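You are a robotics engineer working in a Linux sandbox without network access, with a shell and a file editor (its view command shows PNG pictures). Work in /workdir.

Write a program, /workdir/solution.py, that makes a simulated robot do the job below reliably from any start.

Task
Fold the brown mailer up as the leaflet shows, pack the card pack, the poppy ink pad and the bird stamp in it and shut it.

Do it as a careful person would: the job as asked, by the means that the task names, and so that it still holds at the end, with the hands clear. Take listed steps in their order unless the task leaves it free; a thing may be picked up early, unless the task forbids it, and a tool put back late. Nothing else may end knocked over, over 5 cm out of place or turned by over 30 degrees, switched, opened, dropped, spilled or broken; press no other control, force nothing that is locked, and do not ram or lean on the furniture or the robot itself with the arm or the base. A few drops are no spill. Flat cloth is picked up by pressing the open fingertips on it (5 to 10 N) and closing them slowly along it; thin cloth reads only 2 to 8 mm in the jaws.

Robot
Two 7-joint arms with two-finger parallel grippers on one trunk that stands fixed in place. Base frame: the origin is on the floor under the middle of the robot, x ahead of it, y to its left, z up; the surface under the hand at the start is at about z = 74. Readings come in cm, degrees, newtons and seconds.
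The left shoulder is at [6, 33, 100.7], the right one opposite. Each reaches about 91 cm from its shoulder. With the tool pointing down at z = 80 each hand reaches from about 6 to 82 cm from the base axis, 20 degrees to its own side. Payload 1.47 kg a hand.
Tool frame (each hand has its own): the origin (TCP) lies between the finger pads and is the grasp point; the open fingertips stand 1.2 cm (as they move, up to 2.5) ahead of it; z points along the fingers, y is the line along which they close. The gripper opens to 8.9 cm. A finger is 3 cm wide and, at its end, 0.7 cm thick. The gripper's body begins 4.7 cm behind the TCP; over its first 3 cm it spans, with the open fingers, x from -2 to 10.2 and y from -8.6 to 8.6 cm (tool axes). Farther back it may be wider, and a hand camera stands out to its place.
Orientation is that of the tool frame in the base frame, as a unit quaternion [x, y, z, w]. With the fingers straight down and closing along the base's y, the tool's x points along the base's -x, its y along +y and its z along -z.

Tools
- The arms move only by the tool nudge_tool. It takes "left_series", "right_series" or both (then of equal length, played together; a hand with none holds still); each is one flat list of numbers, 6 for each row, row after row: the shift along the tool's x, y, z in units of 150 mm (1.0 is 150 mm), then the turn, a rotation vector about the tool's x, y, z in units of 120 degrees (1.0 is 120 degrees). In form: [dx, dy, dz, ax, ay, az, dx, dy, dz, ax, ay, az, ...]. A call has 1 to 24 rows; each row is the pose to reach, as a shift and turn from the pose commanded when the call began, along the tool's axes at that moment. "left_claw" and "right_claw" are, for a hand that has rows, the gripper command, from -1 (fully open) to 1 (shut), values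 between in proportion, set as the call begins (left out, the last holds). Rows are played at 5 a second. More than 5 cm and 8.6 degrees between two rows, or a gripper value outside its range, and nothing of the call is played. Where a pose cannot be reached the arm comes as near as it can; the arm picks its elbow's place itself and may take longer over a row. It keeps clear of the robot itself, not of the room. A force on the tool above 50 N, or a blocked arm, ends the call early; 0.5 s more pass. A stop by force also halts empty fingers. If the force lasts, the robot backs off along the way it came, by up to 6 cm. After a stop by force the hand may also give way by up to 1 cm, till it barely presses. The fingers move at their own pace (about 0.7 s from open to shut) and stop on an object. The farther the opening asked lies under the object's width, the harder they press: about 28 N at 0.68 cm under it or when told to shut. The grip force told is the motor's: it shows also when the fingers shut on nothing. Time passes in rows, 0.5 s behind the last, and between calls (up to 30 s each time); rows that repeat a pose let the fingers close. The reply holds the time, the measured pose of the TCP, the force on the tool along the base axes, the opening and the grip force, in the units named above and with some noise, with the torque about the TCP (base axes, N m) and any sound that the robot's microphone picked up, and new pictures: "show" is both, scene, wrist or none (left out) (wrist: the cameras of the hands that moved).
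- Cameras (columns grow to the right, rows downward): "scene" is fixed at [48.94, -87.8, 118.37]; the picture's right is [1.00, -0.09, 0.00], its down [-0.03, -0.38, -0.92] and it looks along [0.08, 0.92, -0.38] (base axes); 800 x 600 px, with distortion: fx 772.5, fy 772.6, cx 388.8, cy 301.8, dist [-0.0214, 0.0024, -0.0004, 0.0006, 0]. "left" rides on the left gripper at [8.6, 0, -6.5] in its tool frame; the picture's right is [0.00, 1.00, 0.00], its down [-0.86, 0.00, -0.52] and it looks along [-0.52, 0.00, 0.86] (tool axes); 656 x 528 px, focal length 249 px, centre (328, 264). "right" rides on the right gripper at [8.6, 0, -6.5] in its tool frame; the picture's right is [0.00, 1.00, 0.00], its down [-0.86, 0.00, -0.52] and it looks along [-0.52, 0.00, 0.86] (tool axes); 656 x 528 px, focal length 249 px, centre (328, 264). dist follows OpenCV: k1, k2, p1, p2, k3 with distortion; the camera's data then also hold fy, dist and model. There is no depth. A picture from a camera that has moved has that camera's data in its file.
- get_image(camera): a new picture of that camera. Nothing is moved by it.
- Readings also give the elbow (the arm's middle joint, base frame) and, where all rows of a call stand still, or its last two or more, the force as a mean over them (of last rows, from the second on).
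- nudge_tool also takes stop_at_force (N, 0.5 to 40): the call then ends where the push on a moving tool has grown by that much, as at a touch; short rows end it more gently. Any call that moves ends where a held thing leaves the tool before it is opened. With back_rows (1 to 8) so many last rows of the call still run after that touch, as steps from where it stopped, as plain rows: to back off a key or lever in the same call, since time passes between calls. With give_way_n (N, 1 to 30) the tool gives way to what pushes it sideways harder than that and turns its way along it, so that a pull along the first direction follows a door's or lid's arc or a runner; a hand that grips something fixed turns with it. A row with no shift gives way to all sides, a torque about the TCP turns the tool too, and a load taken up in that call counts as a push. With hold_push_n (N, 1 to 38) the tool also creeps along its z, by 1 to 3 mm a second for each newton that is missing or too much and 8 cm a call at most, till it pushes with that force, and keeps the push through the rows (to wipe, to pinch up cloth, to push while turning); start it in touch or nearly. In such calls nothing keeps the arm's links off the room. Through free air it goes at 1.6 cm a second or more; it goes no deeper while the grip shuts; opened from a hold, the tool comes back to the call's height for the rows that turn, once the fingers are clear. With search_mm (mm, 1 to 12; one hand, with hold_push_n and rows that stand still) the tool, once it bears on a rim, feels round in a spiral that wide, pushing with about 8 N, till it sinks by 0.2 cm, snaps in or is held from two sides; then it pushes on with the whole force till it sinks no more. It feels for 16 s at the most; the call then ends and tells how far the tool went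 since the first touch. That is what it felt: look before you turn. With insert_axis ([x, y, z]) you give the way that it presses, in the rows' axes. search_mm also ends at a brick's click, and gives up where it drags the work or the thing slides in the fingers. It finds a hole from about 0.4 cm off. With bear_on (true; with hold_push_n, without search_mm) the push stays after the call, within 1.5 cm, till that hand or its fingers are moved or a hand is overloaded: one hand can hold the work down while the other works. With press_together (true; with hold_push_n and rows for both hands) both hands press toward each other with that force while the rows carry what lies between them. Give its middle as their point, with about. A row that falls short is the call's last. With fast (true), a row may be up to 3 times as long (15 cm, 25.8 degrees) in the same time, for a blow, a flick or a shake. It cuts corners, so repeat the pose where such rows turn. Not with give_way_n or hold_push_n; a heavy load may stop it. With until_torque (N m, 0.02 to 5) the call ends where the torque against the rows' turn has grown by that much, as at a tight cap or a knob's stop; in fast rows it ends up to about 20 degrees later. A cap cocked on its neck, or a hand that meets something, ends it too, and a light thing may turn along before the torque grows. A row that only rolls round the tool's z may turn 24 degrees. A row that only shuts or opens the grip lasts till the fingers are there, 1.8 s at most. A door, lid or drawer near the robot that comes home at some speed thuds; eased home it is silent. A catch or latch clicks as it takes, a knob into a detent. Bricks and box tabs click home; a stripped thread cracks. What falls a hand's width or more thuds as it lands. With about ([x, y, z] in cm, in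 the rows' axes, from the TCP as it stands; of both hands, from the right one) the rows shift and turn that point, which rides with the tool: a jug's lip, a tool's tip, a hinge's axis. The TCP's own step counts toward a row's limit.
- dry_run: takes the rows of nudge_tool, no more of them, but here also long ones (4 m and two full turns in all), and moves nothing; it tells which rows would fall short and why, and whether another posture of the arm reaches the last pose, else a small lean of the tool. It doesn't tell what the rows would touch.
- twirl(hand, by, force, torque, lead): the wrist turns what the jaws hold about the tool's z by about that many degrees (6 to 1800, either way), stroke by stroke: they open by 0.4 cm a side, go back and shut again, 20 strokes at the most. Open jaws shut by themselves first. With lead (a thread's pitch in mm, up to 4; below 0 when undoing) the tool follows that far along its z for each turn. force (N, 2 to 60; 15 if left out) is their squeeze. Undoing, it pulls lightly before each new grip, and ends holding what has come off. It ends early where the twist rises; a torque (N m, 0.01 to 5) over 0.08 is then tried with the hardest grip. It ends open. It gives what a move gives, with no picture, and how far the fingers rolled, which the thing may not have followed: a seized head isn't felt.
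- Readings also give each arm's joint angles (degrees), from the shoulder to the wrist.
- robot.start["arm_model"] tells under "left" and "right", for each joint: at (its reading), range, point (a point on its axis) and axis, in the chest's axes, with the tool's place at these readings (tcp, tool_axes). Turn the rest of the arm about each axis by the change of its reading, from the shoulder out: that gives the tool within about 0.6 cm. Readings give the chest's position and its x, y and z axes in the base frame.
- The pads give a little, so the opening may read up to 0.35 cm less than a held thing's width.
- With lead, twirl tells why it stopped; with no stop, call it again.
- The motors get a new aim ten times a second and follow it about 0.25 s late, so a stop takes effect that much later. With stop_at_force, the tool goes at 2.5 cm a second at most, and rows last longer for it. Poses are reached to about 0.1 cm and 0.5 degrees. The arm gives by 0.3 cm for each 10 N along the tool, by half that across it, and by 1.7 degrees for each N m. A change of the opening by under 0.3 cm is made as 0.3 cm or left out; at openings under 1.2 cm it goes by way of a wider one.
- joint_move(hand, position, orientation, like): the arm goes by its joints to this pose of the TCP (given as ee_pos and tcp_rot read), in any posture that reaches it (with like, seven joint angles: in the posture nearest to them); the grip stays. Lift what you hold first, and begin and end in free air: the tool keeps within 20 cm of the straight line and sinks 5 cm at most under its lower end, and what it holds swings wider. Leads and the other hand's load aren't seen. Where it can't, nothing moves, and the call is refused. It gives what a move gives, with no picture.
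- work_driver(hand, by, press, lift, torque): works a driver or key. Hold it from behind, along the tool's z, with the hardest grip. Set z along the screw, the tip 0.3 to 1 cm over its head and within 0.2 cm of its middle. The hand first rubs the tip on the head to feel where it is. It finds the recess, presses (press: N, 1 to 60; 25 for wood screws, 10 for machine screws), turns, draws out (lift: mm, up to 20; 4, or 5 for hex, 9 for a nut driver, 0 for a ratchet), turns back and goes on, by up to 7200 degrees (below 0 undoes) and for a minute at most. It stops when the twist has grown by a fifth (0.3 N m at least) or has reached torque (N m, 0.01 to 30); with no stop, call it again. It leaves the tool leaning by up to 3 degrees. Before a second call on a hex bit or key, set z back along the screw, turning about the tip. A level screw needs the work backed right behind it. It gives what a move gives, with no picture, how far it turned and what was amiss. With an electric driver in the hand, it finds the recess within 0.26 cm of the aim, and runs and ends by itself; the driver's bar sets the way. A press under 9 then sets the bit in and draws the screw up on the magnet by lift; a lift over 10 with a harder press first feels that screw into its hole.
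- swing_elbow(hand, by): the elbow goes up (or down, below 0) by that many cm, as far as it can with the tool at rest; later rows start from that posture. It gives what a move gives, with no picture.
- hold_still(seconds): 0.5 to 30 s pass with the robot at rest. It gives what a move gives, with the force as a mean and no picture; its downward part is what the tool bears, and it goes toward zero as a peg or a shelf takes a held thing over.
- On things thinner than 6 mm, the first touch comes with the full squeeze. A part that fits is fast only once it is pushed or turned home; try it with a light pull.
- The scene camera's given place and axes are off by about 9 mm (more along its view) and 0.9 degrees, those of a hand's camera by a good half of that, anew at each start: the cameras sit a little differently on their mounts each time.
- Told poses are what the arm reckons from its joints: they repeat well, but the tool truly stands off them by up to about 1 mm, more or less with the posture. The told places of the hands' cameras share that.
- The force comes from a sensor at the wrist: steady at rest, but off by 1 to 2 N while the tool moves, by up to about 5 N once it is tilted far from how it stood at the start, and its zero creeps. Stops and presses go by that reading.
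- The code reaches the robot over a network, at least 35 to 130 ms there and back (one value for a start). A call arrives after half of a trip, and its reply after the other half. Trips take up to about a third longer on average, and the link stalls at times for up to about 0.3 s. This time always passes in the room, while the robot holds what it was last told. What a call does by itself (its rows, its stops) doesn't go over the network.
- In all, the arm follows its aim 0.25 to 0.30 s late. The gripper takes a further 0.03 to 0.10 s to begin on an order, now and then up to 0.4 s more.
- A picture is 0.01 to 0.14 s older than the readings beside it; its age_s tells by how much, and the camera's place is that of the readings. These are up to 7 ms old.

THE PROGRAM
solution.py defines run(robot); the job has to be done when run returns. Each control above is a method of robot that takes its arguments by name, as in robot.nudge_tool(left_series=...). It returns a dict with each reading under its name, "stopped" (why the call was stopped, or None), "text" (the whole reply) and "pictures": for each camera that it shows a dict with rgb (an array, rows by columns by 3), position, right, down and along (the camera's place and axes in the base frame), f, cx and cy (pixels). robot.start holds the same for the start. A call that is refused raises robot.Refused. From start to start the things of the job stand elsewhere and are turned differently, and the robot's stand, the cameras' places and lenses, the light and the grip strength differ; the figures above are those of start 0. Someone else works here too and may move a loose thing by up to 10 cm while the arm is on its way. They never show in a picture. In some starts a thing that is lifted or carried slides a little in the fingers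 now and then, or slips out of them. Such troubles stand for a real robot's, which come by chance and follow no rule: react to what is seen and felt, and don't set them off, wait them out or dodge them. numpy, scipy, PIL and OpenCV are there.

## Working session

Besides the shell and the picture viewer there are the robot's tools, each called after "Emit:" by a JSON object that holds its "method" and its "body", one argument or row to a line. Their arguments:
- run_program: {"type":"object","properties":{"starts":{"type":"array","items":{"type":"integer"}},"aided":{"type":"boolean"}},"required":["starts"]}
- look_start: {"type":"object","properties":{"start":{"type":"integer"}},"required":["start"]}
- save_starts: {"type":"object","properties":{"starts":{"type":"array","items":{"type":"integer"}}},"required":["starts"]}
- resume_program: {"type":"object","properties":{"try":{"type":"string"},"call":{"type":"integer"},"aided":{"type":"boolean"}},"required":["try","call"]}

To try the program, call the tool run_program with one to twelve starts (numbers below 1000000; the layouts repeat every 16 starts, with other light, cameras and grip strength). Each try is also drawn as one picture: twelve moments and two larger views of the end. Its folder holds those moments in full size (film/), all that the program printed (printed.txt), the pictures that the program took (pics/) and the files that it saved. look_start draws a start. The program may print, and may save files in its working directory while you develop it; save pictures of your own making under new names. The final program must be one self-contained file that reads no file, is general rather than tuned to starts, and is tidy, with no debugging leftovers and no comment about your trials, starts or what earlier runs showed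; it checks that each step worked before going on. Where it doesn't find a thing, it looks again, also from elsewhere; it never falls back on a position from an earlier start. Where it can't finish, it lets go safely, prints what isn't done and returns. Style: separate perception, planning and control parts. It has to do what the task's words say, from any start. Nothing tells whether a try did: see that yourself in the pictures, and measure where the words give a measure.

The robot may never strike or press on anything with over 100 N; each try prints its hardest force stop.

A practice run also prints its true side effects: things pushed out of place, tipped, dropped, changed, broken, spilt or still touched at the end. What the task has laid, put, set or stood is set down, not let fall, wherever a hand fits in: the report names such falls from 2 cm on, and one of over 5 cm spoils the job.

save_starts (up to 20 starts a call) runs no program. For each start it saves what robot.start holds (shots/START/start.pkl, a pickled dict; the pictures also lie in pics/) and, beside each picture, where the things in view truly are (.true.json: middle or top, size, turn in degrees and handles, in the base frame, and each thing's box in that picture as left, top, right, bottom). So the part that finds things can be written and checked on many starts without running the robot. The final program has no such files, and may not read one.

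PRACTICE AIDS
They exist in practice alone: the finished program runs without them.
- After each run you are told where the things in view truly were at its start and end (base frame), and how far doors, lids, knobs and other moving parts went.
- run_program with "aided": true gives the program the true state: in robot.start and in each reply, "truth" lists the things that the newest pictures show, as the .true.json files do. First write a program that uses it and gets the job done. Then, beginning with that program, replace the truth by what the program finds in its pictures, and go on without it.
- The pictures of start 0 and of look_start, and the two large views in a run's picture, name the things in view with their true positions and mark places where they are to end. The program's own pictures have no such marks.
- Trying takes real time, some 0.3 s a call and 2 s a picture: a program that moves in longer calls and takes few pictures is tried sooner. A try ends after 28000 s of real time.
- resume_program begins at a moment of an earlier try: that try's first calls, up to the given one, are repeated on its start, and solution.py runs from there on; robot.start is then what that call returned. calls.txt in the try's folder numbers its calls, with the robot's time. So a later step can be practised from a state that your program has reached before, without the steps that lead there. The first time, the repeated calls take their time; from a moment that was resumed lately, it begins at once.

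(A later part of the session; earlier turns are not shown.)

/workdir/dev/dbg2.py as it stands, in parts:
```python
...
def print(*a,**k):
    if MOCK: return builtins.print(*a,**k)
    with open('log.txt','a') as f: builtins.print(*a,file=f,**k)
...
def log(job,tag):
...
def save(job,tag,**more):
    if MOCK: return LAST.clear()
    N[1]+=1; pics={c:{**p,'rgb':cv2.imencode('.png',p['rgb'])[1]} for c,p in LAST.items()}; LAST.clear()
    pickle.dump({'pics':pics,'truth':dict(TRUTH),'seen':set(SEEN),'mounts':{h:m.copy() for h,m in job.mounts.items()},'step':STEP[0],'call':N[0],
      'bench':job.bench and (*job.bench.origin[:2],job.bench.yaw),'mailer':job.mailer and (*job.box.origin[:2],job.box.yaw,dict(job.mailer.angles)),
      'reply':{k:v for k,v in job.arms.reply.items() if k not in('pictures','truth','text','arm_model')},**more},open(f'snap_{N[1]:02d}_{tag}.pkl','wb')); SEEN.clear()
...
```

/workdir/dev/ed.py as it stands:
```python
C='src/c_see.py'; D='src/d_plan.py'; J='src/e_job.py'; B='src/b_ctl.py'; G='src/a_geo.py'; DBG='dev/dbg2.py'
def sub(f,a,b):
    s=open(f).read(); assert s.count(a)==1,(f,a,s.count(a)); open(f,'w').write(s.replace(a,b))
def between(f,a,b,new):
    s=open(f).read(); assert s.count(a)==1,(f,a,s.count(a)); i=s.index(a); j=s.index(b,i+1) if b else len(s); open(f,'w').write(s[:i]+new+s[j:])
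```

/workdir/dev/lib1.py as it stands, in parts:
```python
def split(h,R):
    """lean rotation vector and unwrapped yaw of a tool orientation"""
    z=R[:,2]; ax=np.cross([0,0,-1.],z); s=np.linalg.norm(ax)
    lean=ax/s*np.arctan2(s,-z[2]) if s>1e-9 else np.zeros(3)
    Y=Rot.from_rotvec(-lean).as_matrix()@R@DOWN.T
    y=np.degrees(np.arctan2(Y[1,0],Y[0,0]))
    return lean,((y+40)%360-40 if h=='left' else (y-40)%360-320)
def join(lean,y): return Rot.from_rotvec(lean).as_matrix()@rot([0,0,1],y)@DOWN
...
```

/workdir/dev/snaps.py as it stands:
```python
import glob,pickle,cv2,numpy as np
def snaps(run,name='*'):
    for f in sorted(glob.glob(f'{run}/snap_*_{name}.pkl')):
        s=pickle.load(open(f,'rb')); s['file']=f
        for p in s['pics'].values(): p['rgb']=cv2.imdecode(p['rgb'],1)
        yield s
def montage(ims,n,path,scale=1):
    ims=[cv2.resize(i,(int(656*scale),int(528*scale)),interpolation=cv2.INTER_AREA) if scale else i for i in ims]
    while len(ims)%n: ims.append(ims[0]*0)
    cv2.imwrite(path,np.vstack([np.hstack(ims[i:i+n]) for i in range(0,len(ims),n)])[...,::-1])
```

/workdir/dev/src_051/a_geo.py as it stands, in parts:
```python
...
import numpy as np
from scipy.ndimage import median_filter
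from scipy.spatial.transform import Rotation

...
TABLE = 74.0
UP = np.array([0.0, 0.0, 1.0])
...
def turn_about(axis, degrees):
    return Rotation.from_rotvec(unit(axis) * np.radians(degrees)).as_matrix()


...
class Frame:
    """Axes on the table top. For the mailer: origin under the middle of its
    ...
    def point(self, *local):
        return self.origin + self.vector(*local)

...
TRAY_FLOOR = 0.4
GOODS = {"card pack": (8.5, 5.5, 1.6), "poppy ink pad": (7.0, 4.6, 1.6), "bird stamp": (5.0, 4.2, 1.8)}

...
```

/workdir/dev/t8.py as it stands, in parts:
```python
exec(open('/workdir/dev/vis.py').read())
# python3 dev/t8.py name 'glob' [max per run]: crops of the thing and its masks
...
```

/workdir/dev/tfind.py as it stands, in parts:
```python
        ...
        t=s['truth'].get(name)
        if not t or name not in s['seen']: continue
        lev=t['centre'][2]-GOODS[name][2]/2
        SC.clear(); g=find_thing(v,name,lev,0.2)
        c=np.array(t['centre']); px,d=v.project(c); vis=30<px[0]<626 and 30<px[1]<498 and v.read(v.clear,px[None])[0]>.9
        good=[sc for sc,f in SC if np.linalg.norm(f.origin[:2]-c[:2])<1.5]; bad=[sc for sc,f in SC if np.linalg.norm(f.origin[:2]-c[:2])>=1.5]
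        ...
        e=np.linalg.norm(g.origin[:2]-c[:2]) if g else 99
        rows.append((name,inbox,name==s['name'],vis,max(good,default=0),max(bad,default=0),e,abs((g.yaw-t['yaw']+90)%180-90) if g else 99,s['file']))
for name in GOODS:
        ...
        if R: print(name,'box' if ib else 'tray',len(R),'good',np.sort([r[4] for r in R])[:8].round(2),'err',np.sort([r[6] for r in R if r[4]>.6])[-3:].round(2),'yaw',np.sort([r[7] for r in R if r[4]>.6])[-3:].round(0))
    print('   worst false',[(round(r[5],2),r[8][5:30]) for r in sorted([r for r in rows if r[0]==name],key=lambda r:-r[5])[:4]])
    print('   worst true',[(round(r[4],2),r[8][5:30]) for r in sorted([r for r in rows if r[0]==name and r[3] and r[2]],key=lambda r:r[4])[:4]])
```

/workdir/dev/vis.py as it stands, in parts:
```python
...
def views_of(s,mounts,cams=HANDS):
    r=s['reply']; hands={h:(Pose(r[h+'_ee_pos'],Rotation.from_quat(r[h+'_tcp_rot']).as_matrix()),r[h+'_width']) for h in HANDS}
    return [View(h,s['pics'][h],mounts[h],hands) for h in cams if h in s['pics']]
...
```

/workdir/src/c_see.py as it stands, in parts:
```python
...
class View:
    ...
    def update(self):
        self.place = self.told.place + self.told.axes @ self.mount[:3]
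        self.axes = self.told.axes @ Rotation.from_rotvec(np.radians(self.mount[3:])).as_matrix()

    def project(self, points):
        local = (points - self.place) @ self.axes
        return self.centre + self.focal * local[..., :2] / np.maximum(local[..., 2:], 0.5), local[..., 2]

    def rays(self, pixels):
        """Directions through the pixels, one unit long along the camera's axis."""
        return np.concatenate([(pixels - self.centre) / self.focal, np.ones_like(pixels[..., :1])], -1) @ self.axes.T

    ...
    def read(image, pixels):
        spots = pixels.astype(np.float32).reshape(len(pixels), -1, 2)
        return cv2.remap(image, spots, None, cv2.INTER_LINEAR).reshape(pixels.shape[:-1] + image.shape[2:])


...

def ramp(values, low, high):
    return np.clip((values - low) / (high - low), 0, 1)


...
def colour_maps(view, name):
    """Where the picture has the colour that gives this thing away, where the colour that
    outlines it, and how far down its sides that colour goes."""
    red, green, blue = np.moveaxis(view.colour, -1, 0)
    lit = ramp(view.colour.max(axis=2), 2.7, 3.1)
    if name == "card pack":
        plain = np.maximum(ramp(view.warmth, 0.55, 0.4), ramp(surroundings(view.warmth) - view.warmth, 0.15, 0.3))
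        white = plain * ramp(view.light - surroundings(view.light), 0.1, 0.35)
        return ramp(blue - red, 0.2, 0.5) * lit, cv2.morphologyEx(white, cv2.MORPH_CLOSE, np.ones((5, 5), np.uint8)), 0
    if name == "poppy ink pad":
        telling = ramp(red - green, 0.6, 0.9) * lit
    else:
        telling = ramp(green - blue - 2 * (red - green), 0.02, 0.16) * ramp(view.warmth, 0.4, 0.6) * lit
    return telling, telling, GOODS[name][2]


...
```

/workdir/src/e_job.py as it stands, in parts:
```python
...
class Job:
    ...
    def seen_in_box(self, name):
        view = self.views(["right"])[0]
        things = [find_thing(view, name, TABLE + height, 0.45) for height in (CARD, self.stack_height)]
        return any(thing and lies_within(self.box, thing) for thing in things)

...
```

View /workdir/v/m.png

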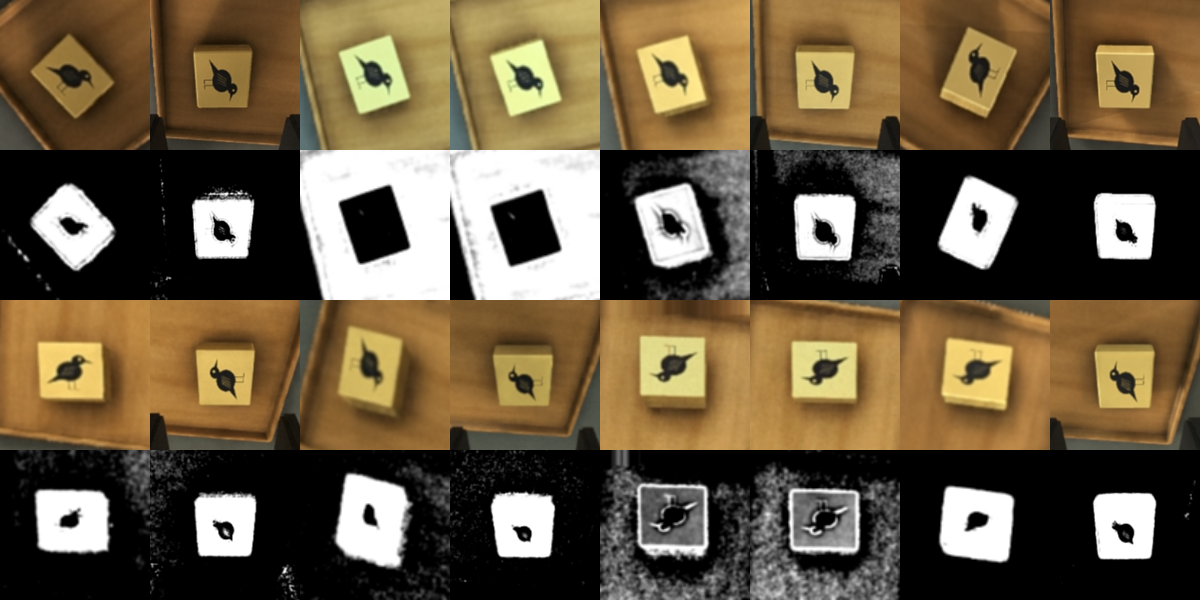

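```bash
cd /workdir && cat > /tmp/e.py <<'EOF'
exec(open('dev/ed.py').read())
between(C,'def ramp(',None,'''def spots(image, least):
    """Where the image stands out by this much from what lies round it."""
    return (cv2.morphologyEx(image, cv2.MORPH_TOPHAT, np.ones((49, 49), np.uint8)) > least).astype(np.uint8)


def looks(view, name):
    """How one of the goods shows in any light: marks that may be its middle (the dark
    animal or the red rim), a shade that rises by 1 or more at its outline, and how far
    down its sides that shade goes."""
    redness = view.colour[..., 0] - view.colour[..., 1]
    if name == "poppy ink pad":
        return cv2.dilate(spots(redness, 0.6), np.ones((3, 3), np.uint8)), redness / 0.4, GOODS[name][2]
    animal = cv2.medianBlur(spots(-view.light, 0.6), 7)
    return (animal, view.light / 0.3, 0) if name == "card pack" else (animal, -redness / 0.12, GOODS[name][2])


def block_scores(view, shade, size, places, yaws, margin):
    """How much of their outlines the shade shows for blocks with their feet at these places."""
    length, width, height = size
    shares = np.linspace(-0.85, 0.85, 7)
    rim = np.array([(s * length / 2, k * width / 2, 0) for s in (-1, 1) for k in shares]
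                   + [(k * length / 2, s * width / 2, 0) for s in (-1, 1) for k in shares])
    outward = np.repeat([(-1, 0, 0), (1, 0, 0), (0, -1, 0), (0, 1, 0)], len(shares), axis=0)
    scores = []
    for yaw in yaws:
        turn = turn_about(UP, yaw).T
        points, ways = places[:, None] + rim @ turn, outward @ turn
        points[..., 2] += height * (((view.place - points) * ways).sum(axis=2) < 0)
        pixels, _ = view.project(points[:, None] + np.array([-margin, margin])[:, None, None] * ways)
        inner, outer = np.moveaxis(view.read(shade, pixels), 1, 0)
        clear = view.read(view.clear, pixels).prod(axis=1)
        scores.append((np.clip(inner - outer, -0.5, 1) * clear + 0.3 * (1 - clear)).mean(axis=1))
    return np.array(scores)


def block_guesses(view, shade, size, guess, shifts, turns, margin):
    """Scores, places and yaws of blocks that are shifted and turned from the guess."""
    places = guess.origin + np.array([(x, y, 0) for x, y in product(shifts, shifts)])
    return block_scores(view, shade, size, places, guess.yaw + turns, margin), places, guess.yaw + turns


def fit_block(view, shade, size, spot):
    """How well a block near this spot fits the shade, and its axes."""
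    guess, reach = Frame(spot[0], spot[1], 0, spot[2]), (size[0] - 3.5) / 2
    scores, places, yaws = block_guesses(view, shade, size, guess, np.linspace(-reach, reach, 13), np.arange(0, 180, 7), 0.35)
    turn, shift = np.unravel_index(scores.argmax(), scores.shape)
    guess = Frame(*places[shift, :2], yaws[turn], spot[2])
    scores, places, yaws = block_guesses(view, shade, size, guess, np.linspace(-0.6, 0.6, 9), np.linspace(-10, 10, 9), 0.25)
    weights = np.maximum(scores - scores.max() + 0.03, 0)
    place, yaw = np.average(places, 0, weights.sum(axis=0)), np.average(yaws, 0, weights.sum(axis=1))
    return scores.max(), Frame(*place[:2], yaw, spot[2])


def find_thing(view, name, level, least=0.68):
    """The axes of one of the goods that lies with its foot at this level, or None."""
    length, width, height = GOODS[name]
    marks, shade, sides = looks(view, name)
    _, _, stats, _ = cv2.connectedComponentsWithStats(marks * (view.clear > 0.5))
    fits = [(least, None)]
    for area, ray in zip(stats[1:, cv2.CC_STAT_AREA], view.rays(stats[1:, :2] + (stats[1:, 2:4] - 1) / 2)):
        depth = (level + height - view.place[2]) / min(ray[2], -1e-6)
        if depth < 60 and 0.7 < area * (depth / view.focal) ** 2 < length * width:
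            score, block = fit_block(view, shade, (length, width, sides), view.place + depth * ray - sides * UP)
            fits.append((score, Frame(*block.origin[:2], block.yaw, level)))
    return max(fits, key=lambda fit: fit[0])[1]
''')
sub(G,'from scipy.ndimage import median_filter\n','')
s=open('dev/tfind.py').read()
s=s.replace("rows.append((name,","rows.append((name,").replace("SC.clear(); g=","SC.clear(); t0=time.time(); g=").replace("        c=np.array(t['centre']);","        TM.append(time.time()-t0); c=np.array(t['centre']);").replace("rows=[]","rows=[]; TM=[]").replace("round(r[5],2)","round(float(r[5]),2)").replace("round(r[4],2)","round(float(r[4]),2)").replace("r[8][5:30]","r[8][5:-9]").replace("if not t or name not in s['seen']: continue","if not t or (name not in s['seen'] and name!=s['name']): continue").replace("r[4]>.6","r[4]>.68")
open('dev/tfind.py','w').write(s+"print('time',np.mean(TM).round(2),np.max(TM).round(2))\n")
EOF
python3 /tmp/e.py; python3 dev/tfind.py 'runs/0[45][128]_start*' 2>&1 | cut -c1-260
```

```text
card pack tray 41 good [0.   0.78 0.92 0.92 1.   1.   1.   1.  ] err [0.29 0.29 0.29] yaw [1. 1. 2.]
card pack box 10 good [0.71 1.   1.   1.   1.   1.   1.   1.  ] err [0.24 0.25 0.27] yaw [1. 1. 1.]
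   worst false [(0.88, '042_start9/snap_33'), (0.81, '042_start9/snap_30'), (0.81, '052_start10/snap_29'), (0.79, '052_start2/snap_29')]
   worst true [(0.0, '042_start7/snap_29'), (0.71, '042_start13/snap_25'), (0.78, '052_start12/snap_26'), (0.92, '042_start1/snap_24')]
poppy ink pad tray 39 good [0.79 0.85 0.93 0.95 0.96 0.97 0.98 0.98] err [0.21 0.23 0.3 ] yaw [1. 1. 2.]
poppy ink pad box 5 good [0.83 0.99 0.99 0.99 1.  ] err [0.17 0.18 0.22] yaw [0. 1. 1.]
   worst false [(0.52, '048_start9/snap_45'), (0.45, '042_start13/snap_31'), (0.44, '042_start15/snap_25'), (0.44, '042_start9/snap_32')]
   worst true [(0.79, '051_start7/snap_29'), (0.83, '042_start13/snap_28'), (0.85, '051_start5/snap_29'), (0.93, '052_start12/snap_31')]
bird stamp tray 52 good [0.41 0.74 0.76 0.76 0.78 0.79 0.8  0.81] err [0.32 0.32 0.34] yaw [2. 2. 3.]
bird stamp box 5 good [0.32 0.44 0.48 0.67 0.83] err [0.24] yaw [1.]
   worst false [(0.84, '048_start1/snap_24'), (0.83, '042_start15/snap_23'), (0.71, '052_start2/snap_32'), (0.7, '048_start1/snap_28')]
   worst true [(0.32, '042_start13/snap_31'), (0.41, '042_start1/snap_32'), (0.44, '042_start0/snap_32'), (0.48, '042_start9/snap_33')]
time 0.13 0.36
```

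```bash
cd /workdir && for s in 13 0 4; do grep -E '^(14|TROUBLE|GAVE)' runs/052_start$s/log.txt | cut -c1-190 | sed -e 's/pack=.*//' | awk -v s=$s 'NR<4 || /look|pressed|TROUBLE/ || s==13 && NR%3==0'; echo; done; for d in runs/052_start*; do grep -E '^14:look' $d/log.txt | tail -1 | cut -c1-70; done
```

```text
14:look41 e(0.1,0.0,-0) a0.97 lt-8 rt-9 #320 t503 | c=(50.0,14.8,-89,0) stamp=(50.3,14.8,78.4,0,0)
14:steer #325 t518 |l[0.1 2.7 18.1] F[-0 0 0] w8.88 |r[10.8 -0.9 7.2] F[1 -3 11] w5.07 | 
14:steer #326 t520 |l[0.2 0.6 18.1] F[-1 1 1] w8.88 |r[10.8 -0.9 7.2] F[1 -2 11] w5.07 | lid=8 pad=(50.6,14.9,76.7,1,0)
14:steer #329 t524 |l[0.2 -2.1 16.6] F[1 1 1] w7.03 |r[10.9 -1.0 7.1] F[1 -2 10] w5.11 | c=(49.7,14.9,-87,0) 
14:steer #332 t528 |l[0.2 -1.9 10.9] F[-1 0 2] w7.07 |r[10.9 -1.0 7.1] F[1 -2 10] w5.11 | lid=46 tk=109
14:steer #335 t532 |l[0.3 -1.2 9.5] F[0 -1 6] w7.1 |r[10.9 -1.0 7.1] F[1 -2 10] w5.11 | lid=52 tk=118
14:steer #338 t534 |l[0.2 -2.2 8.8] F[0 2 3] w6.99 |r[10.9 -1.0 7.1] F[1 -2 10] w5.11 | lid=71 tk=104
14:pressed #342 t538 |l[0.2 -2.2 8.1] F[-3 -3 14] w7.88 |r[10.9 -1.1 7.1] F[1 -1 10] w5.11 | lid=82
14:look42 e(-0.1,0.1,-1) a0.99 lt-9 rt-9 #354 t583 | lid=80 <row 5 (left hand): held thing left tool; commanded p>
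TROUBLE the lid is not shut [102 -79 -92 95 -35 76 -80] [-22 28 37 107 39 48 -107] ['shut_lid', 'require']
14:ABORT #357 t583 | 
14:look47 e(0.1,-0.0,-1) a0.98 lt-8 rt-9 tk-8 #375 t600 | 
14:look48 e(0.1,-0.0,-1) a0.98 lt-8 rt-9 tk-8 #375 t600 | 
14:look49 e(-0.0,-0.0,-1) a0.96 lt-8 rt-10 tk-9 #379 t607 | 
14:pressed #385 t625 |l[0.1 -2.5 7.6] F[-0 2 5] w7.03 |r[10.7 -1.0 7.1] F[1 -2 8] w5.07 | lid=91 tk=88
14:look50 e(-0.1,0.1,-0) a0.97 lt-9 rt-10 lid-4 #396 t668 | 

14:look38 e(0.0,-0.1,-0) a0.97  #302 t527 | 
14:steer #307 t544 |l[0.1 2.8 18.1] F[0 0 0] w8.88 |r[10.9 -1.2 7.2] F[2 -3 10] w5.08 | 
14:steer #308 t545 |l[0.1 0.7 18.2] F[1 2 -0] w8.88 |r[10.9 -1.2 7.2] F[1 -3 10] w5.08 | lid=8
14:pressed #324 t564 |l[0.1 -2.6 7.7] F[-1 3 8] w7.16 |r[10.9 -1.2 7.1] F[3 -5 11] w5.13 | lid=91 tk=88
14:look39 e(-0.2,0.1,-1) a0.97 lid-4 #336 t610 | c=(49.4,14.8,-88,0) <row 3 (right hand): held thing left tool; commanded >

14:look39 e(0.2,-0.0,0) a0.95  #308 t488 |l[-22.2 0.4 16.0] F[1 -1 2] | c=(49.7,14.8,-89,0) 
14:steer #313 t504 |l[0.1 2.7 18.0] F[1 0 0] w8.88 |r[10.9 -0.9 7.2] F[1 -3 12] w5.12 | 
14:steer #314 t505 |l[0.2 0.6 18.2] F[1 1 0] w8.88 |r[10.9 -0.9 7.2] F[1 -4 12] w5.12 | B=91 lid=7
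14:pressed #330 t522 |l[0.2 -2.6 7.7] F[0 4 9] w7.19 |r[10.9 -1.1 7.2] F[2 -1 11] w5.08 | lid=91 tk=88
14:look40 e(0.1,0.1,-0) a0.98 B-3 lid-3 #341 t566 |l[-23.1 10.3 14.3] F[1 -1 2] w7.0 | 

14:look39 e(-0.2,0.1,-1) a0.97 lid-4 #336 t610 | c=(49.4,14.8,-88,0) <
14:look40 e(0.0,-0.1,-0) a0.98 li+8 lid-3 #343 t581 |  <row 3 (right h
14:look43 e(0.1,0.1,0) a0.99 lid-3 #359 t622 |r[23.4 10.0 14.0] F[0 1 
14:look50 e(-0.1,0.1,-0) a0.97 lt-9 rt-10 lid-4 #396 t668 | 
14:look42 e(0.0,0.1,0) a0.97 lid-3 #351 t594 |  <row 3 (right hand): h
14:look49 e(-0.1,0.0,-0) a0.98 lid-3 #366 t628 | stamp=(49.9,15.1,78.4
14:look40 e(0.1,0.1,-0) a0.98 B-3 lid-3 #341 t566 |l[-23.1 10.3 14.3] 
```

```bash
cd /workdir && cat > dev/t9.py <<'EOF'
exec(open('/workdir/dev/vis.py').read())
# python3 dev/t9.py name:run/snap ... : shows what find_thing picks
_fb=fit_block; SC=[]
def fit_block(*a):
    r=_fb(*a); SC.append(r); return r
tiles=[]
for a in sys.argv[1:]:
    k,f=a.split(':'); name=[n for n in GOODS if k in n][0]; run,sn=f.split('/')
    s=[s for s in snaps('runs/'+run,'find') if sn in s['file']][0]; v=views_of(s,s['mounts'],['right'])[0]; t=s['truth'][name]
    SC.clear(); lev=t['centre'][2]-GOODS[name][2]/2; find_thing(v,name,lev,.2); im=s['pics']['right']['rgb'].copy(); L,W,H=GOODS[name]
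    im[looks(v,name)[0]>0]=(255,0,255)
    for sc,fr in SC:
        if sc<.4: continue
        fr=Frame(*fr.origin[:2],fr.yaw,lev+H); px,_=v.project(np.array([fr.point(x*L/2,y*W/2,0) for x,y in((1,1),(1,-1),(-1,-1),(-1,1))]))
        cv2.polylines(im,[px.astype(np.int32)],True,(0,255,0),1); cv2.putText(im,f'{sc:.2f}',tuple(px.min(0).astype(int).tolist()),0,.7,(0,255,255),2)
    cv2.putText(im,a,(5,20),0,.7,(255,255,255),2); tiles.append(cv2.resize(im,(410,330),interpolation=cv2.INTER_AREA))
W=3; tiles+=[np.zeros_like(tiles[0])]*(-len(tiles)%W)
from PIL import Image
Image.fromarray(np.vstack([np.hstack(tiles[k:k+W]) for k in range(0,len(tiles),W)])).save('v/m.png')
EOF
python3 dev/t9.py pack:042_start9/snap_33 pack:052_start10/snap_29 pack:052_start12/snap_26 stamp:048_start1/snap_24 stamp:052_start2/snap_32 stamp:042_start1/snap_32 stamp:042_start13/snap_31 stamp:048_start1/snap_28 stamp:042_start15/snap_23
```

```text
(no output)
```

View /workdir/v/m.png

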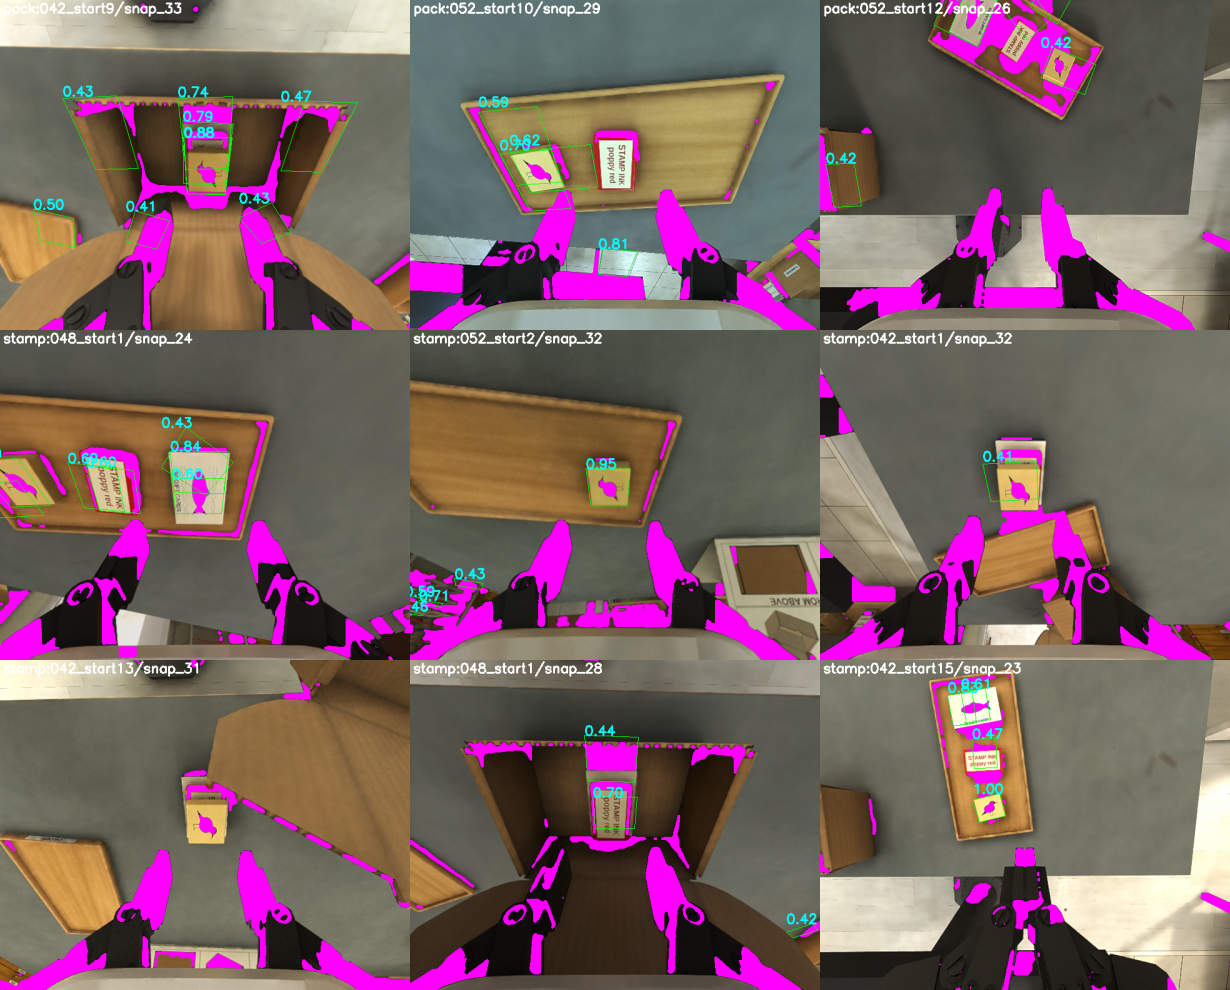

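```bash
cd /workdir && cat > /tmp/e.py <<'EOF'
exec(open('dev/ed.py').read())
sub(C,'''        scores.append((np.clip(inner - outer, -0.5, 1) * clear + 0.3 * (1 - clear)).mean(axis=1))
''','''        sides = (np.clip(inner - outer, -0.5, 1) * clear + 0.3 * (1 - clear)).reshape(len(places), 4, -1).mean(axis=2)
        scores.append(0.6 * sides.mean(axis=1) + 0.4 * sides.min(axis=1))
''')
sub(C,'''            fits.append((score, Frame(*block.origin[:2], block.yaw, level)))
''','''            if name == "poppy ink pad" or bears_animal(view, Frame(*block.origin[:2], block.yaw, level + height), length, width):
                fits.append((score, Frame(*block.origin[:2], block.yaw, level)))
''')
sub(C,'''def find_thing(''','''def bears_animal(view, top, length, width):
    """Whether this top is light at its corners and dark in its middle."""
    corners = np.array([top.point(x * length, y * width, 0) for x, y in product((-0.4, 0.4), repeat=2)])
    corner, middle = (np.median(view.read(view.light, view.project(points)[0]))
                      for points in (corners, 0.85 * top.origin + 0.15 * corners))
    return corner - middle > 0.6


def find_thing(''')
s=open('dev/tfind.py').read()
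s=s.replace("    r=_fb(*a); SC.append(r); return r","    r=_fb(*a); SC.append(r); return r\n_ba=bears_animal\ndef bears_animal(*a):\n    r=_ba(*a)\n    if not r: SC.pop()\n    return r").replace('>.68','>.6')
open('dev/tfind.py','w').write(s)
EOF
python3 /tmp/e.py; python3 dev/tfind.py 'runs/0[45][128]_start*' 2>&1 | cut -c1-260
```

```text
card pack tray 41 good [0.   0.58 0.83 0.83 1.   1.   1.   1.  ] err [0.3 0.3 0.3] yaw [1. 2. 2.]
card pack box 10 good [0.54 1.   1.   1.   1.   1.   1.   1.  ] err [0.24 0.24 0.27] yaw [0. 1. 1.]
   worst false [(0.6, '042_start9/snap_33'), (0.49, '052_start0/snap_25'), (0.49, '042_start0/snap_25'), (0.49, '052_start12/snap_32')]
   worst true [(0.0, '042_start7/snap_29'), (0.54, '042_start13/snap_25'), (0.58, '052_start12/snap_26'), (0.83, '042_start1/snap_24')]
poppy ink pad tray 39 good [0.56 0.71 0.88 0.93 0.93 0.93 0.95 0.95] err [0.22 0.24 0.3 ] yaw [1. 1. 2.]
poppy ink pad box 5 good [0.71 0.98 0.99 0.99 1.  ] err [0.17 0.18 0.26] yaw [1. 1. 3.]
   worst false [(0.41, '042_start9/snap_32'), (0.39, '042_start13/snap_31'), (0.36, '052_start13/snap_29'), (0.36, '042_start13/snap_27')]
   worst true [(0.56, '051_start7/snap_29'), (0.71, '042_start13/snap_28'), (0.71, '051_start5/snap_29'), (0.88, '052_start12/snap_31')]
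bird stamp tray 52 good [0.   0.58 0.59 0.6  0.61 0.62 0.65 0.65] err [0.43 0.44 0.45] yaw [2. 3. 3.]
bird stamp box 5 good [0.   0.34 0.48 0.49 0.79] err [0.24] yaw [0.]
   worst false [(0.53, '052_start10/snap_25'), (0.46, '042_start1/snap_23'), (0.45, '052_start12/snap_26'), (0.45, '042_start0/snap_25')]
   worst true [(0.0, '042_start1/snap_32'), (0.0, '042_start13/snap_31'), (0.34, '042_start0/snap_32'), (0.48, '048_start1/snap_31')]
time 0.14 0.36
```

```bash
cd /workdir && cat > dev/t10.py <<'EOF'
exec(open('/workdir/dev/vis.py').read())
name='bird stamp'; L,W,H=GOODS[name]
def sides(view,shade,h,place,yaw,margin=.25):
    shares=np.linspace(-.85,.85,7)
    rim=np.array([(s*L/2,k*W/2,0) for s in(-1,1) for k in shares]+[(k*L/2,s*W/2,0) for s in(-1,1) for k in shares]); out=np.repeat([(-1,0,0),(1,0,0),(0,-1,0),(0,1,0)],7,axis=0)
    T=turn_about(UP,yaw).T; p=place+rim@T; w=out@T; vis=((view.place-p)*w).sum(1)>0; p[:,2]+=H-h*vis
    px,_=view.project(p+np.array([-margin,margin])[:,None,None]*w); i,o=view.read(shade,px); d=(i-o).reshape(4,7).mean(1); vis=vis.reshape(4,7).mean(1)>.5
    return d[vis].min() if vis.any() else 9,d[~vis].min()
R=[]
for run in sorted(glob.glob('runs/0[45][128]_start*')):
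  for s in snaps(run,'find'):
    if 'right' not in s['pics'] or s['name']!=name or name not in s['truth']: continue
    t=s['truth'][name]; c=np.array(t['centre'])
    if c[1]>4 or c[2]>75.5: continue
    v=views_of(s,s['mounts'],['right'])[0]; px,d=v.project(c)
    if not(40<px[0]<616 and 40<px[1]<488): continue
    g=find_thing(v,name,74.4,.3)
    if g is None or np.linalg.norm(g.origin[:2]-c[:2])>1: continue
    red=v.colour[...,0]-v.colour[...,1]; P=np.r_[g.origin[:2],74.4]
    R.append([*sides(v,-red,H,P,g.yaw),*sides(v,v.light,H,P,g.yaw),*sides(v,-red,0,P,g.yaw),*sides(v,v.light,0,P,g.yaw)])
R=np.array(R); np.set_printoptions(precision=2,suppress=True,linewidth=200)
print(len(R),'cols: silhouette red(near,far) light(near,far) | top red(near,far) light(near,far)'); print(np.percentile(R,[0,10,25,50,75],axis=0))
EOF
python3 dev/t10.py
```

```text
51 cols: silhouette red(near,far) light(near,far) | top red(near,far) light(near,far)
[[ 0.    0.06  0.    0.04  0.    0.06 -0.05  0.04]
 [ 0.05  0.12  0.18  0.2   0.04  0.12  0.09  0.2 ]
 [ 0.08  0.13  0.25  0.28  0.07  0.13  0.33  0.28]
 [ 0.11  0.15  0.46  0.47  0.12  0.15  0.48  0.47]
 [ 0.19  0.18  0.73  0.62  0.14  0.18  0.64  0.62]]
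```

```bash
cd /workdir && cat > /tmp/e.py <<'EOF'
exec(open('dev/ed.py').read())
sub(C,'''    return (animal, view.light / 0.3, 0) if name == "card pack" else (animal, -redness / 0.12, GOODS[name][2])
''','''    if name == "card pack":
        return animal, view.light / 0.3, 0
    return animal, view.light / 0.5 - redness / 0.15, GOODS[name][2]
''')
EOF
python3 /tmp/e.py; python3 dev/tfind.py 'runs/0[45][128]_start*' 2>&1 | tail -5 | cut -c1-260; sed -i 's|view.light / 0.5 - redness / 0.15, GOODS\[name\]\[2\]|view.light / 0.5 - redness / 0.15, 0|' src/c_see.py;  python3 dev/tfind.py 'runs/0[45][128]_start*' 2>&1 | tail -5 | cut -c1-260
```

```text
bird stamp tray 52 good [0.   0.   0.69 0.69 0.71 0.71 0.72 0.74] err [0.31 0.32 0.36] yaw [2. 2. 3.]
bird stamp box 5 good [0.49 0.6  0.65 0.93 1.  ] err [0.28 0.42 0.47] yaw [0. 3. 5.]
   worst false [(0.6, '051_start13/snap_26'), (0.59, '051_start13/snap_36'), (0.58, '042_start15/snap_23'), (0.58, '042_start13/snap_24')]
   worst true [(0.0, '042_start9/snap_31'), (0.0, '052_start2/snap_31'), (0.49, '042_start13/snap_31'), (0.6, '048_start1/snap_31')]
time 0.14 0.39
bird stamp tray 52 good [0.   0.72 0.87 0.93 0.99 1.   1.   1.  ] err [0.28 0.31 0.31] yaw [1. 1. 1.]
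bird stamp box 5 good [0.8 1.  1.  1.  1. ] err [0.2  0.2  0.23] yaw [0. 1. 1.]
   worst false [(0.53, '042_start1/snap_27'), (0.52, '048_start1/snap_24'), (0.52, '042_start15/snap_23'), (0.5, '052_start13/snap_26')]
   worst true [(0.0, '042_start9/snap_31'), (0.72, '042_start1/snap_32'), (0.8, '042_start13/snap_31'), (0.87, '042_start9/snap_30')]
time 0.14 0.37
```

```bash
cd /workdir && python3 dev/t9.py stamp:042_start9/snap_31 ink:051_start7/snap_29 ink:051_start5/snap_29 && python3 - <<'EOF'
exec(open('/workdir/dev/vis.py').read())
out=[]
for run in sorted(glob.glob('runs/0[45][128]_start*')):
  for s in snaps(run,'find'):
    name=s['name']
    if 'right' not in s['pics'] or name=='poppy ink pad' or name not in s['truth']: continue
    t=s['truth'][name]; c=np.array(t['centre']); v=views_of(s,s['mounts'],['right'])[0]; px,d=v.project(c); L,W,H=GOODS[name]
    if not(40<px[0]<616 and 40<px[1]<488): continue
    top=Frame(*c[:2],t['yaw'],c[2]+H/2); corners=np.array([top.point(x*L,y*W,0) for x,y in product((-.4,.4),repeat=2)])
    co=np.median(v.read(v.light,v.project(corners)[0])); m=v.read(v.light,v.project(.85*top.origin+.15*corners)[0])
    out.append((round(float(co-np.median(m)),2),round(float(co-np.sort(m)[0]),2),name[:4],s['file'][5:-9]))
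print(sorted(out)[:8])
EOF
```

```text
[(-0.82, -0.79, 'bird', '042_start9/snap_31'), (0.33, 0.38, 'card', '042_start7/snap_29'), (0.79, 0.87, 'card', '042_start13/snap_25'), (0.96, 1.47, 'card', '048_start9/snap_45'), (1.01, 1.39, 'card', '042_start7/snap_28'), (1.09, 1.4, 'card', '051_start5/snap_26'), (1.11, 1.3, 'card', '051_start7/snap_25'), (1.11, 1.43, 'bird', '051_start5/snap_32')]
```

View /workdir/v/m.png

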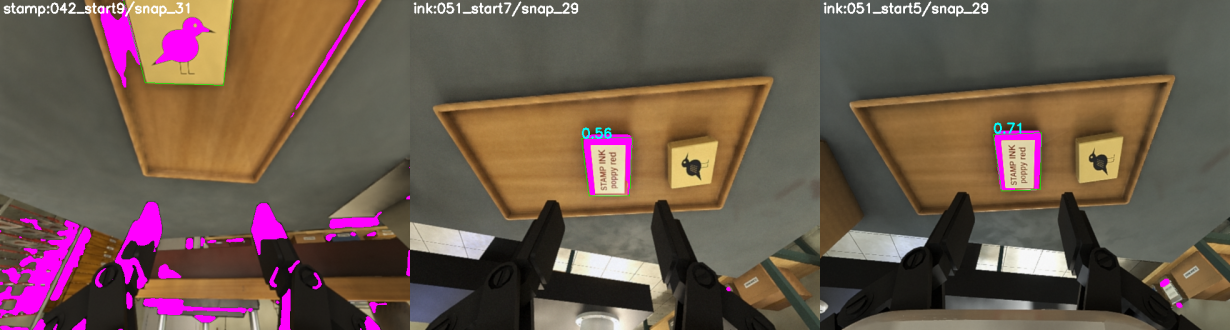

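```bash
cd /workdir && cat > /tmp/e.py <<'EOF'
exec(open('dev/ed.py').read())
between(C,'def looks(',None,'''def looks(view, name):
    """How one of the goods shows in any light: marks that may be its middle (the dark animal
    or the red rim), a shade that rises by 1 or more onto its light face, and that face's size."""
    redness, size = view.colour[..., 0] - view.colour[..., 1], np.array(GOODS[name][:2])
    if name == "poppy ink pad":
        return cv2.dilate(spots(redness, 0.6), np.ones((3, 3), np.uint8)), -redness / 0.4, size - 2 * INK_PAD_RIM
    return cv2.medianBlur(spots(-view.light, 0.6), 7), view.light / 0.4 - redness / 0.15, size


def face_scores(view, shade, size, places, yaws, margin):
    """How well the shade shows all four sides of level rectangles at these places and yaws."""
    shares = np.linspace(-0.85, 0.85, 7)
    rim = np.array([(end, share, 0) for end in (-1, 1) for share in shares]
                   + [(share, end, 0) for end in (-1, 1) for share in shares])
    pairs = rim * (*size / 2, 0) + np.multiply.outer((-margin, margin), np.trunc(rim))
    scores = []
    for yaw in yaws:
        pixels, _ = view.project(places[:, None, None] + pairs @ turn_about(UP, yaw).T)
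        inner, outer = np.moveaxis(view.read(shade, pixels), 1, 0)
        clear = view.read(view.clear, pixels).prod(axis=1)
        sides = (np.clip(inner - outer, -0.5, 1) * clear + 0.3 * (1 - clear)).reshape(len(places), 4, -1).mean(axis=2)
        scores.append(0.6 * sides.mean(axis=1) + 0.4 * sides.min(axis=1))
    return np.array(scores)


def fit_face(view, shade, size, spot):
    """How well a level rectangle near this spot fits the shade, and its axes."""
    def around(middle, reach, count):
        return middle + np.array([(x, y, 0) for x, y in product(np.linspace(-reach, reach, count), repeat=2)])

    places, yaws = around(spot, (size[0] - 3.5) / 2, 13), np.arange(0, 180, 7)
    scores = face_scores(view, shade, size, places, yaws, 0.35)
    turn, shift = np.unravel_index(scores.argmax(), scores.shape)
    places, yaws = around(places[shift], 0.6, 9), yaws[turn] + np.linspace(-10, 10, 9)
    scores = face_scores(view, shade, size, places, yaws, 0.25)
    weights = np.maximum(scores - scores.max() + 0.03, 0)
    x, y, z = np.average(places, 0, weights.sum(axis=0))
    return scores.max(), Frame(x, y, np.average(yaws, 0, weights.sum(axis=1)), z)


def bears_animal(view, face, size):
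    """Whether this face is light at its corners and dark in its middle."""
    corners = np.array([face.point(*size * shares, 0) for shares in product((-0.4, 0.4), repeat=2)])
    corner, middle = (np.median(view.read(view.light, view.project(points)[0]))
                      for points in (corners, 0.85 * face.origin + 0.15 * corners))
    return corner - middle > 0.6


def find_thing(view, name, level):
    """The axes of one of the goods that lies with its foot at this level, or None."""
    marks, shade, size = looks(view, name)
    _, _, stats, _ = cv2.connectedComponentsWithStats(marks * (view.clear > 0.5))
    fits = [(0.65, None)]
    for area, ray in zip(stats[1:, cv2.CC_STAT_AREA], view.rays(stats[1:, :2] + (stats[1:, 2:4] - 1) / 2)):
        depth = (level + GOODS[name][2] - view.place[2]) / min(ray[2], -1e-6)
        if depth < 60 and 0.7 < area * (depth / view.focal) ** 2 < 40:
            score, face = fit_face(view, shade, size, view.place + depth * ray)
            if name == "poppy ink pad" or bears_animal(view, face, size):
                fits.append((score, Frame(*face.origin[:2], face.yaw, level)))
    return max(fits, key=lambda fit: fit[0])[1]
''')
sub(G,'GOODS = {"card pack"','INK_PAD_RIM = 0.35\nGOODS = {"card pack"')
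sub(J,'find_thing(view, name, TABLE + height, 0.45)','find_thing(view, name, TABLE + height)')
s=open('dev/tfind.py').read().replace('fit_block','fit_face').replace(',lev,0.2)',',lev)').replace('>.6]','>.65]').replace("rows=[];","exec(' '.join(sys.argv[2:])); rows=[];")
open('dev/tfind.py','w').write(s)
s=open('dev/t9.py').read().replace('fit_block','fit_face').replace(',lev,.2)',',lev)'); open('dev/t9.py','w').write(s)
EOF
python3 /tmp/e.py; for r in 0.25 0.35 0.45; do python3 dev/tfind.py 'runs/0[45][128]_start*' INK_PAD_RIM=$r > /tmp/f$r.txt 2>&1 & done; wait; cut -c1-200 /tmp/f0.35.txt; for r in 0.25 0.45; do sed -n 5,7p /tmp/f$r.txt | cut -c1-200; done
```

```text
card pack tray 41 good [0.   0.63 0.83 0.85 1.   1.   1.   1.  ] err [0.32 0.33 0.33] yaw [1. 2. 2.]
card pack box 10 good [0.58 1.   1.   1.   1.   1.   1.   1.  ] err [0.25 0.25 0.29] yaw [0. 1. 1.]
   worst false [(0.63, '042_start1/snap_28'), (0.6, '042_start1/snap_32'), (0.55, '042_start1/snap_26'), (0.54, '042_start1/snap_23')]
   worst true [(0.0, '042_start7/snap_29'), (0.58, '042_start13/snap_25'), (0.63, '052_start12/snap_26'), (0.83, '052_start4/snap_25')]
poppy ink pad tray 39 good [0.26 0.3  0.31 0.32 0.32 0.32 0.32 0.34] err [0.28 0.32 0.32] yaw [1. 2. 2.]
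poppy ink pad box 5 good [0.   0.29 0.31 0.37 0.41] err [] yaw []
   worst false [(0.58, '048_start9/snap_45'), (0.45, '052_start3/snap_28'), (0.44, '052_start0/snap_25'), (0.34, '052_start12/snap_26')]
   worst true [(0.0, '042_start13/snap_28'), (0.26, '042_start1/snap_29'), (0.29, '042_start0/snap_29'), (0.3, '042_start13/snap_27')]
bird stamp tray 52 good [0.   0.93 0.94 0.98 1.   1.   1.   1.  ] err [0.28 0.29 0.29] yaw [1. 1. 1.]
bird stamp box 5 good [0.96 1.   1.   1.   1.  ] err [0.19 0.19 0.23] yaw [1. 1. 1.]
   worst false [(0.55, '042_start1/snap_27'), (0.51, '051_start0/snap_25'), (0.5, '052_start13/snap_26'), (0.49, '042_start7/snap_28')]
   worst true [(0.0, '042_start9/snap_31'), (0.93, '042_start9/snap_30'), (0.94, '042_start1/snap_32'), (0.96, '042_start13/snap_31')]
time 0.19 0.76
poppy ink pad tray 39 good [0. 0. 0. 0. 0. 0. 0. 0.] err [] yaw []
poppy ink pad box 5 good [0.   0.   0.   0.   0.25] err [] yaw []
   worst false [(0.49, '051_start0/snap_25'), (0.49, '042_start0/snap_25'), (0.48, '052_start0/snap_25'), (0.45, '052_start3/snap_28')]
poppy ink pad tray 39 good [0.84 0.87 0.88 0.96 0.98 1.   1.   1.  ] err [0.31 0.31 0.35] yaw [1. 1. 1.]
poppy ink pad box 5 good [0.82 0.95 0.99 1.   1.  ] err [0.15 0.16 0.23] yaw [0. 0. 2.]
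   worst false [(0.44, '052_start3/snap_28'), (0.34, '052_start12/snap_26'), (0.32, '048_start9/snap_47'), (0.32, '052_start13/snap_29')]
```

```bash
cd /workdir && for r in 0.5 0.55 0.62; do python3 dev/tfind.py 'runs/0[45][128]_start*' INK_PAD_RIM=$r > /tmp/f$r.txt 2>&1 & done; wait; for r in 0.5 0.55 0.62; do sed -n 5,7p /tmp/f$r.txt | cut -c1-200; done
```

```text
poppy ink pad tray 39 good [0.87 0.88 0.9  1.   1.   1.   1.   1.  ] err [0.24 0.26 0.3 ] yaw [1. 1. 1.]
poppy ink pad box 5 good [0.9 1.  1.  1.  1. ] err [0.11 0.15 0.22] yaw [0. 1. 1.]
   worst false [(0.48, '048_start9/snap_45'), (0.44, '052_start3/snap_28'), (0.32, '052_start12/snap_26'), (0.32, '048_start9/snap_47')]
poppy ink pad tray 39 good [0.86 0.88 0.91 1.   1.   1.   1.   1.  ] err [0.23 0.25 0.3 ] yaw [1. 1. 1.]
poppy ink pad box 5 good [0.95 1.   1.   1.   1.  ] err [0.12 0.16 0.18] yaw [0. 1. 1.]
   worst false [(0.48, '048_start9/snap_45'), (0.44, '052_start3/snap_28'), (0.32, '052_start2/snap_34'), (0.32, '048_start9/snap_47')]
poppy ink pad tray 39 good [0.88 0.89 0.93 1.   1.   1.   1.   1.  ] err [0.24 0.25 0.29] yaw [1. 1. 1.]
poppy ink pad box 5 good [0.95 1.   1.   1.   1.  ] err [0.11 0.13 0.19] yaw [1. 1. 1.]
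   worst false [(0.46, '048_start9/snap_45'), (0.43, '052_start3/snap_28'), (0.31, '052_start3/snap_41'), (0.31, '042_start13/snap_27')]
```

```bash
cd /workdir && sed -i 's/^INK_PAD_RIM = 0.35/INK_PAD_RIM = 0.55/' src/a_geo.py && sed -i 's/fits = \[(0.65, None)\]/fits = [(0.75, None)]/' src/c_see.py && cat > dev/stat.py <<'EOF'
import re,sys,glob,collections
# python3 dev/stat.py 052 : margins seen in the logs
for d in sorted(glob.glob(f'runs/{sys.argv[1]}_start*')):
    L=open(d+'/log.txt').read().split('\n'); A=[(float(m[4]),m[0]) for l in L for m in re.findall(r'^(\d+):look\d+ e\((\S+),(\S+),(\S+)\) a(\S+)',l)]
    E=[(max(abs(float(m[1])),abs(float(m[2]))),m[0]) for l in L for m in re.findall(r'^(\d+):look\d+ e\((\S+),(\S+),(\S+)\) a(\S+)',l)]
    st={}; o=[]
    for l in L:
        st.update({k:int(v) for k,v in re.findall(r' (\w+)=(-?\d+)(?= |$)',l)})
        t=l.split(' ')[0]
        if t=='2:held': o.append('F%d'%st['F'])
        if t=='5:screwed': o.append('scr(F%d,B%d)'%(st['F'],st['B']))
        if t.endswith('creased'): h='r' if t[0]=='5' else 'l'; o.append('cr(%d,%d)'%(st[h+'t'],st.get(h+'i',0)))
        if t.endswith('palm'): o.append('p%d'%l.count('click'))
        if t=='14:pressed': o.append('lid%d'%st['lid'])
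    n=sum(l.startswith('1:look') for l in L)
    print(d[5:],'amin',min(A,default=0),'emax',max(E,default=0),'drags',n-5,*o)
EOF
python3 dev/stat.py 052; grep -hE '^2:(held|look)' runs/052_start*/log.txt | cut -c1-150; grep -hE '^(8|9|10):carried' runs/052_start*/log.txt | grep -E 'thud|left tool' | cut -c1-220
```

```text
052_start0 amin (0.83, '1') emax (0.5, '4') drags 1 F138 scr(F86,B84) cr(97,9) p2 cr(99,11) p2 lid91
052_start10 amin (0.78, '1') emax (0.1, '9') drags 2 F138 scr(F86,B83) cr(99,10) p2 cr(99,10) p2
052_start11 amin (0.92, '6') emax (0.5, '4') drags 2 F136 scr(F81,B89) cr(96,8) p2 cr(99,10) p2 lid91
052_start12 amin (0.82, '13') emax (0.3, '4') drags 3 F138 scr(F86,B83) cr(99,8) p2 cr(99,10) p2 lid91
052_start13 amin (0.84, '1') emax (0.3, '4') drags 2 F139 scr(F82,B87) cr(99,8) p2 cr(99,10) p2 lid82 lid91
052_start2 amin (0.81, '3') emax (0.5, '12') drags 2 F138 scr(F87,B84) cr(97,8) p2 cr(99,10) p2 lid91
052_start3 amin (0.85, '4') emax (0.5, '13') drags 1 F138 scr(F86,B83) cr(99,8) p2 cr(99,10) p2 lid91
052_start4 amin (0.86, '1') emax (0.5, '13') drags 2 F138 scr(F86,B83) cr(97,8) p2 cr(99,10) p2 lid91
2:held #65 t121 |l[-15.2 2.1 1.4] F[3 -4 32] w6.21 |r[-6.3 -3.4 3.2] F[-0 -2 5] | F=138 lfe=-4 rfe=-4 <row 1 (left hand): held thing left tool; comman
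2:look11 e(0.0,-0.2,-0) a0.99  #73 t133 | F=82 lfe=-1 rfe=-1 <row 3 (left hand): held thing left tool; commanded p>
2:held #72 t118 |l[-15.2 2.1 1.4] F[2 -5 30] w6.31 |r[-6.3 -3.5 3.1] F[-1 -1 5] | F=138 rfe=-4 lfe=-4 c=(46.3,26.1,-89,0) <row 1 (left hand): held thi
2:look12 e(-0.0,-0.0,0) a0.99  #80 t130 | F=82 rfe=-1 lfe=-1 <row 3 (left hand): held thing left tool; commanded p>
2:held #72 t117 |l[-15.1 1.9 1.4] F[3 -6 31] w6.23 |r[-6.1 -3.6 3.1] F[-1 -0 4] | F=136 lfe=-2 rfe=-2 c=(46.4,26.2,-88,0) <row 1 (left hand): held thi
2:look12 e(0.1,-0.2,0) a0.99  #80 t129 | F=81 <row 3 (left hand): held thing left tool; commanded p>
2:held #81 t135 |l[-15.0 2.3 1.4] F[3 -4 30] w6.23 |r[-6.2 -3.2 3.2] F[-0 -2 3] | lfe=-5 F=138 rfe=-5 <row 1 (left hand): held thing left tool; comman
2:look13 e(0.1,0.1,0) a0.99  #89 t149 |r[23.1 -1.1 14.0] F[1 1 -2] | lfe=-1 F=82 rfe=-1 c=(46.1,26.4,-88,0) <row 4 (left hand): held thing left tool; 
2:held #72 t117 |l[-15.1 2.1 1.4] F[3 -3 30] w6.14 |r[-6.2 -3.4 3.0] F[-0 -3 5] | F=139 lfe=-6 rfe=-6 c=(45.9,26.3,-90,0) <row 1 (left hand): held thi
2:look12 e(-0.0,-0.0,0) a1.00  #80 t130 | F=82 lfe=-1 rfe=-1 <row 3 (left hand): held thing left tool; commanded p>
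2:held #72 t119 |l[-15.2 2.3 1.4] F[4 -4 30] w6.24 |r[-6.3 -3.3 3.1] F[0 -3 4] | F=138 rfe=-5 lfe=-5 c=(46.3,26.3,-89,0) <row 1 (left hand): held thin
2:look12 e(0.0,0.0,-0) a1.00  #80 t131 | F=82 rfe=-1 lfe=-1 <row 3 (left hand): held thing left tool; commanded p>
2:held #64 t114 |l[-15.2 2.1 1.4] F[3 -4 30] w6.2 |r[-6.4 -3.3 3.2] F[-1 -1 5] | F=138 rfe=-5 lfe=-5 c=(46.2,26.7,-90,0) <row 1 (left hand): held thin
2:look11 e(-0.1,-0.0,0) a1.00  #72 t127 | F=82 rfe=-1 lfe=-1 <row 4 (left hand): held thing left tool; commanded p>
2:held #72 t117 |l[-14.9 2.2 1.4] F[4 -6 33] w6.27 |r[-6.0 -3.4 3.1] F[1 -2 5] | F=138 lfe=-4 rfe=-4 <row 1 (left hand): held thing left tool; command
2:look12 e(0.1,0.0,0) a0.99  #80 t129 |l[-23.0 -1.1 14.2] F[1 -1 1] w5.97 | F=82 lfe=-1 rfe=-1 <row 4 (left hand): held thing left tool; commanded p>
```

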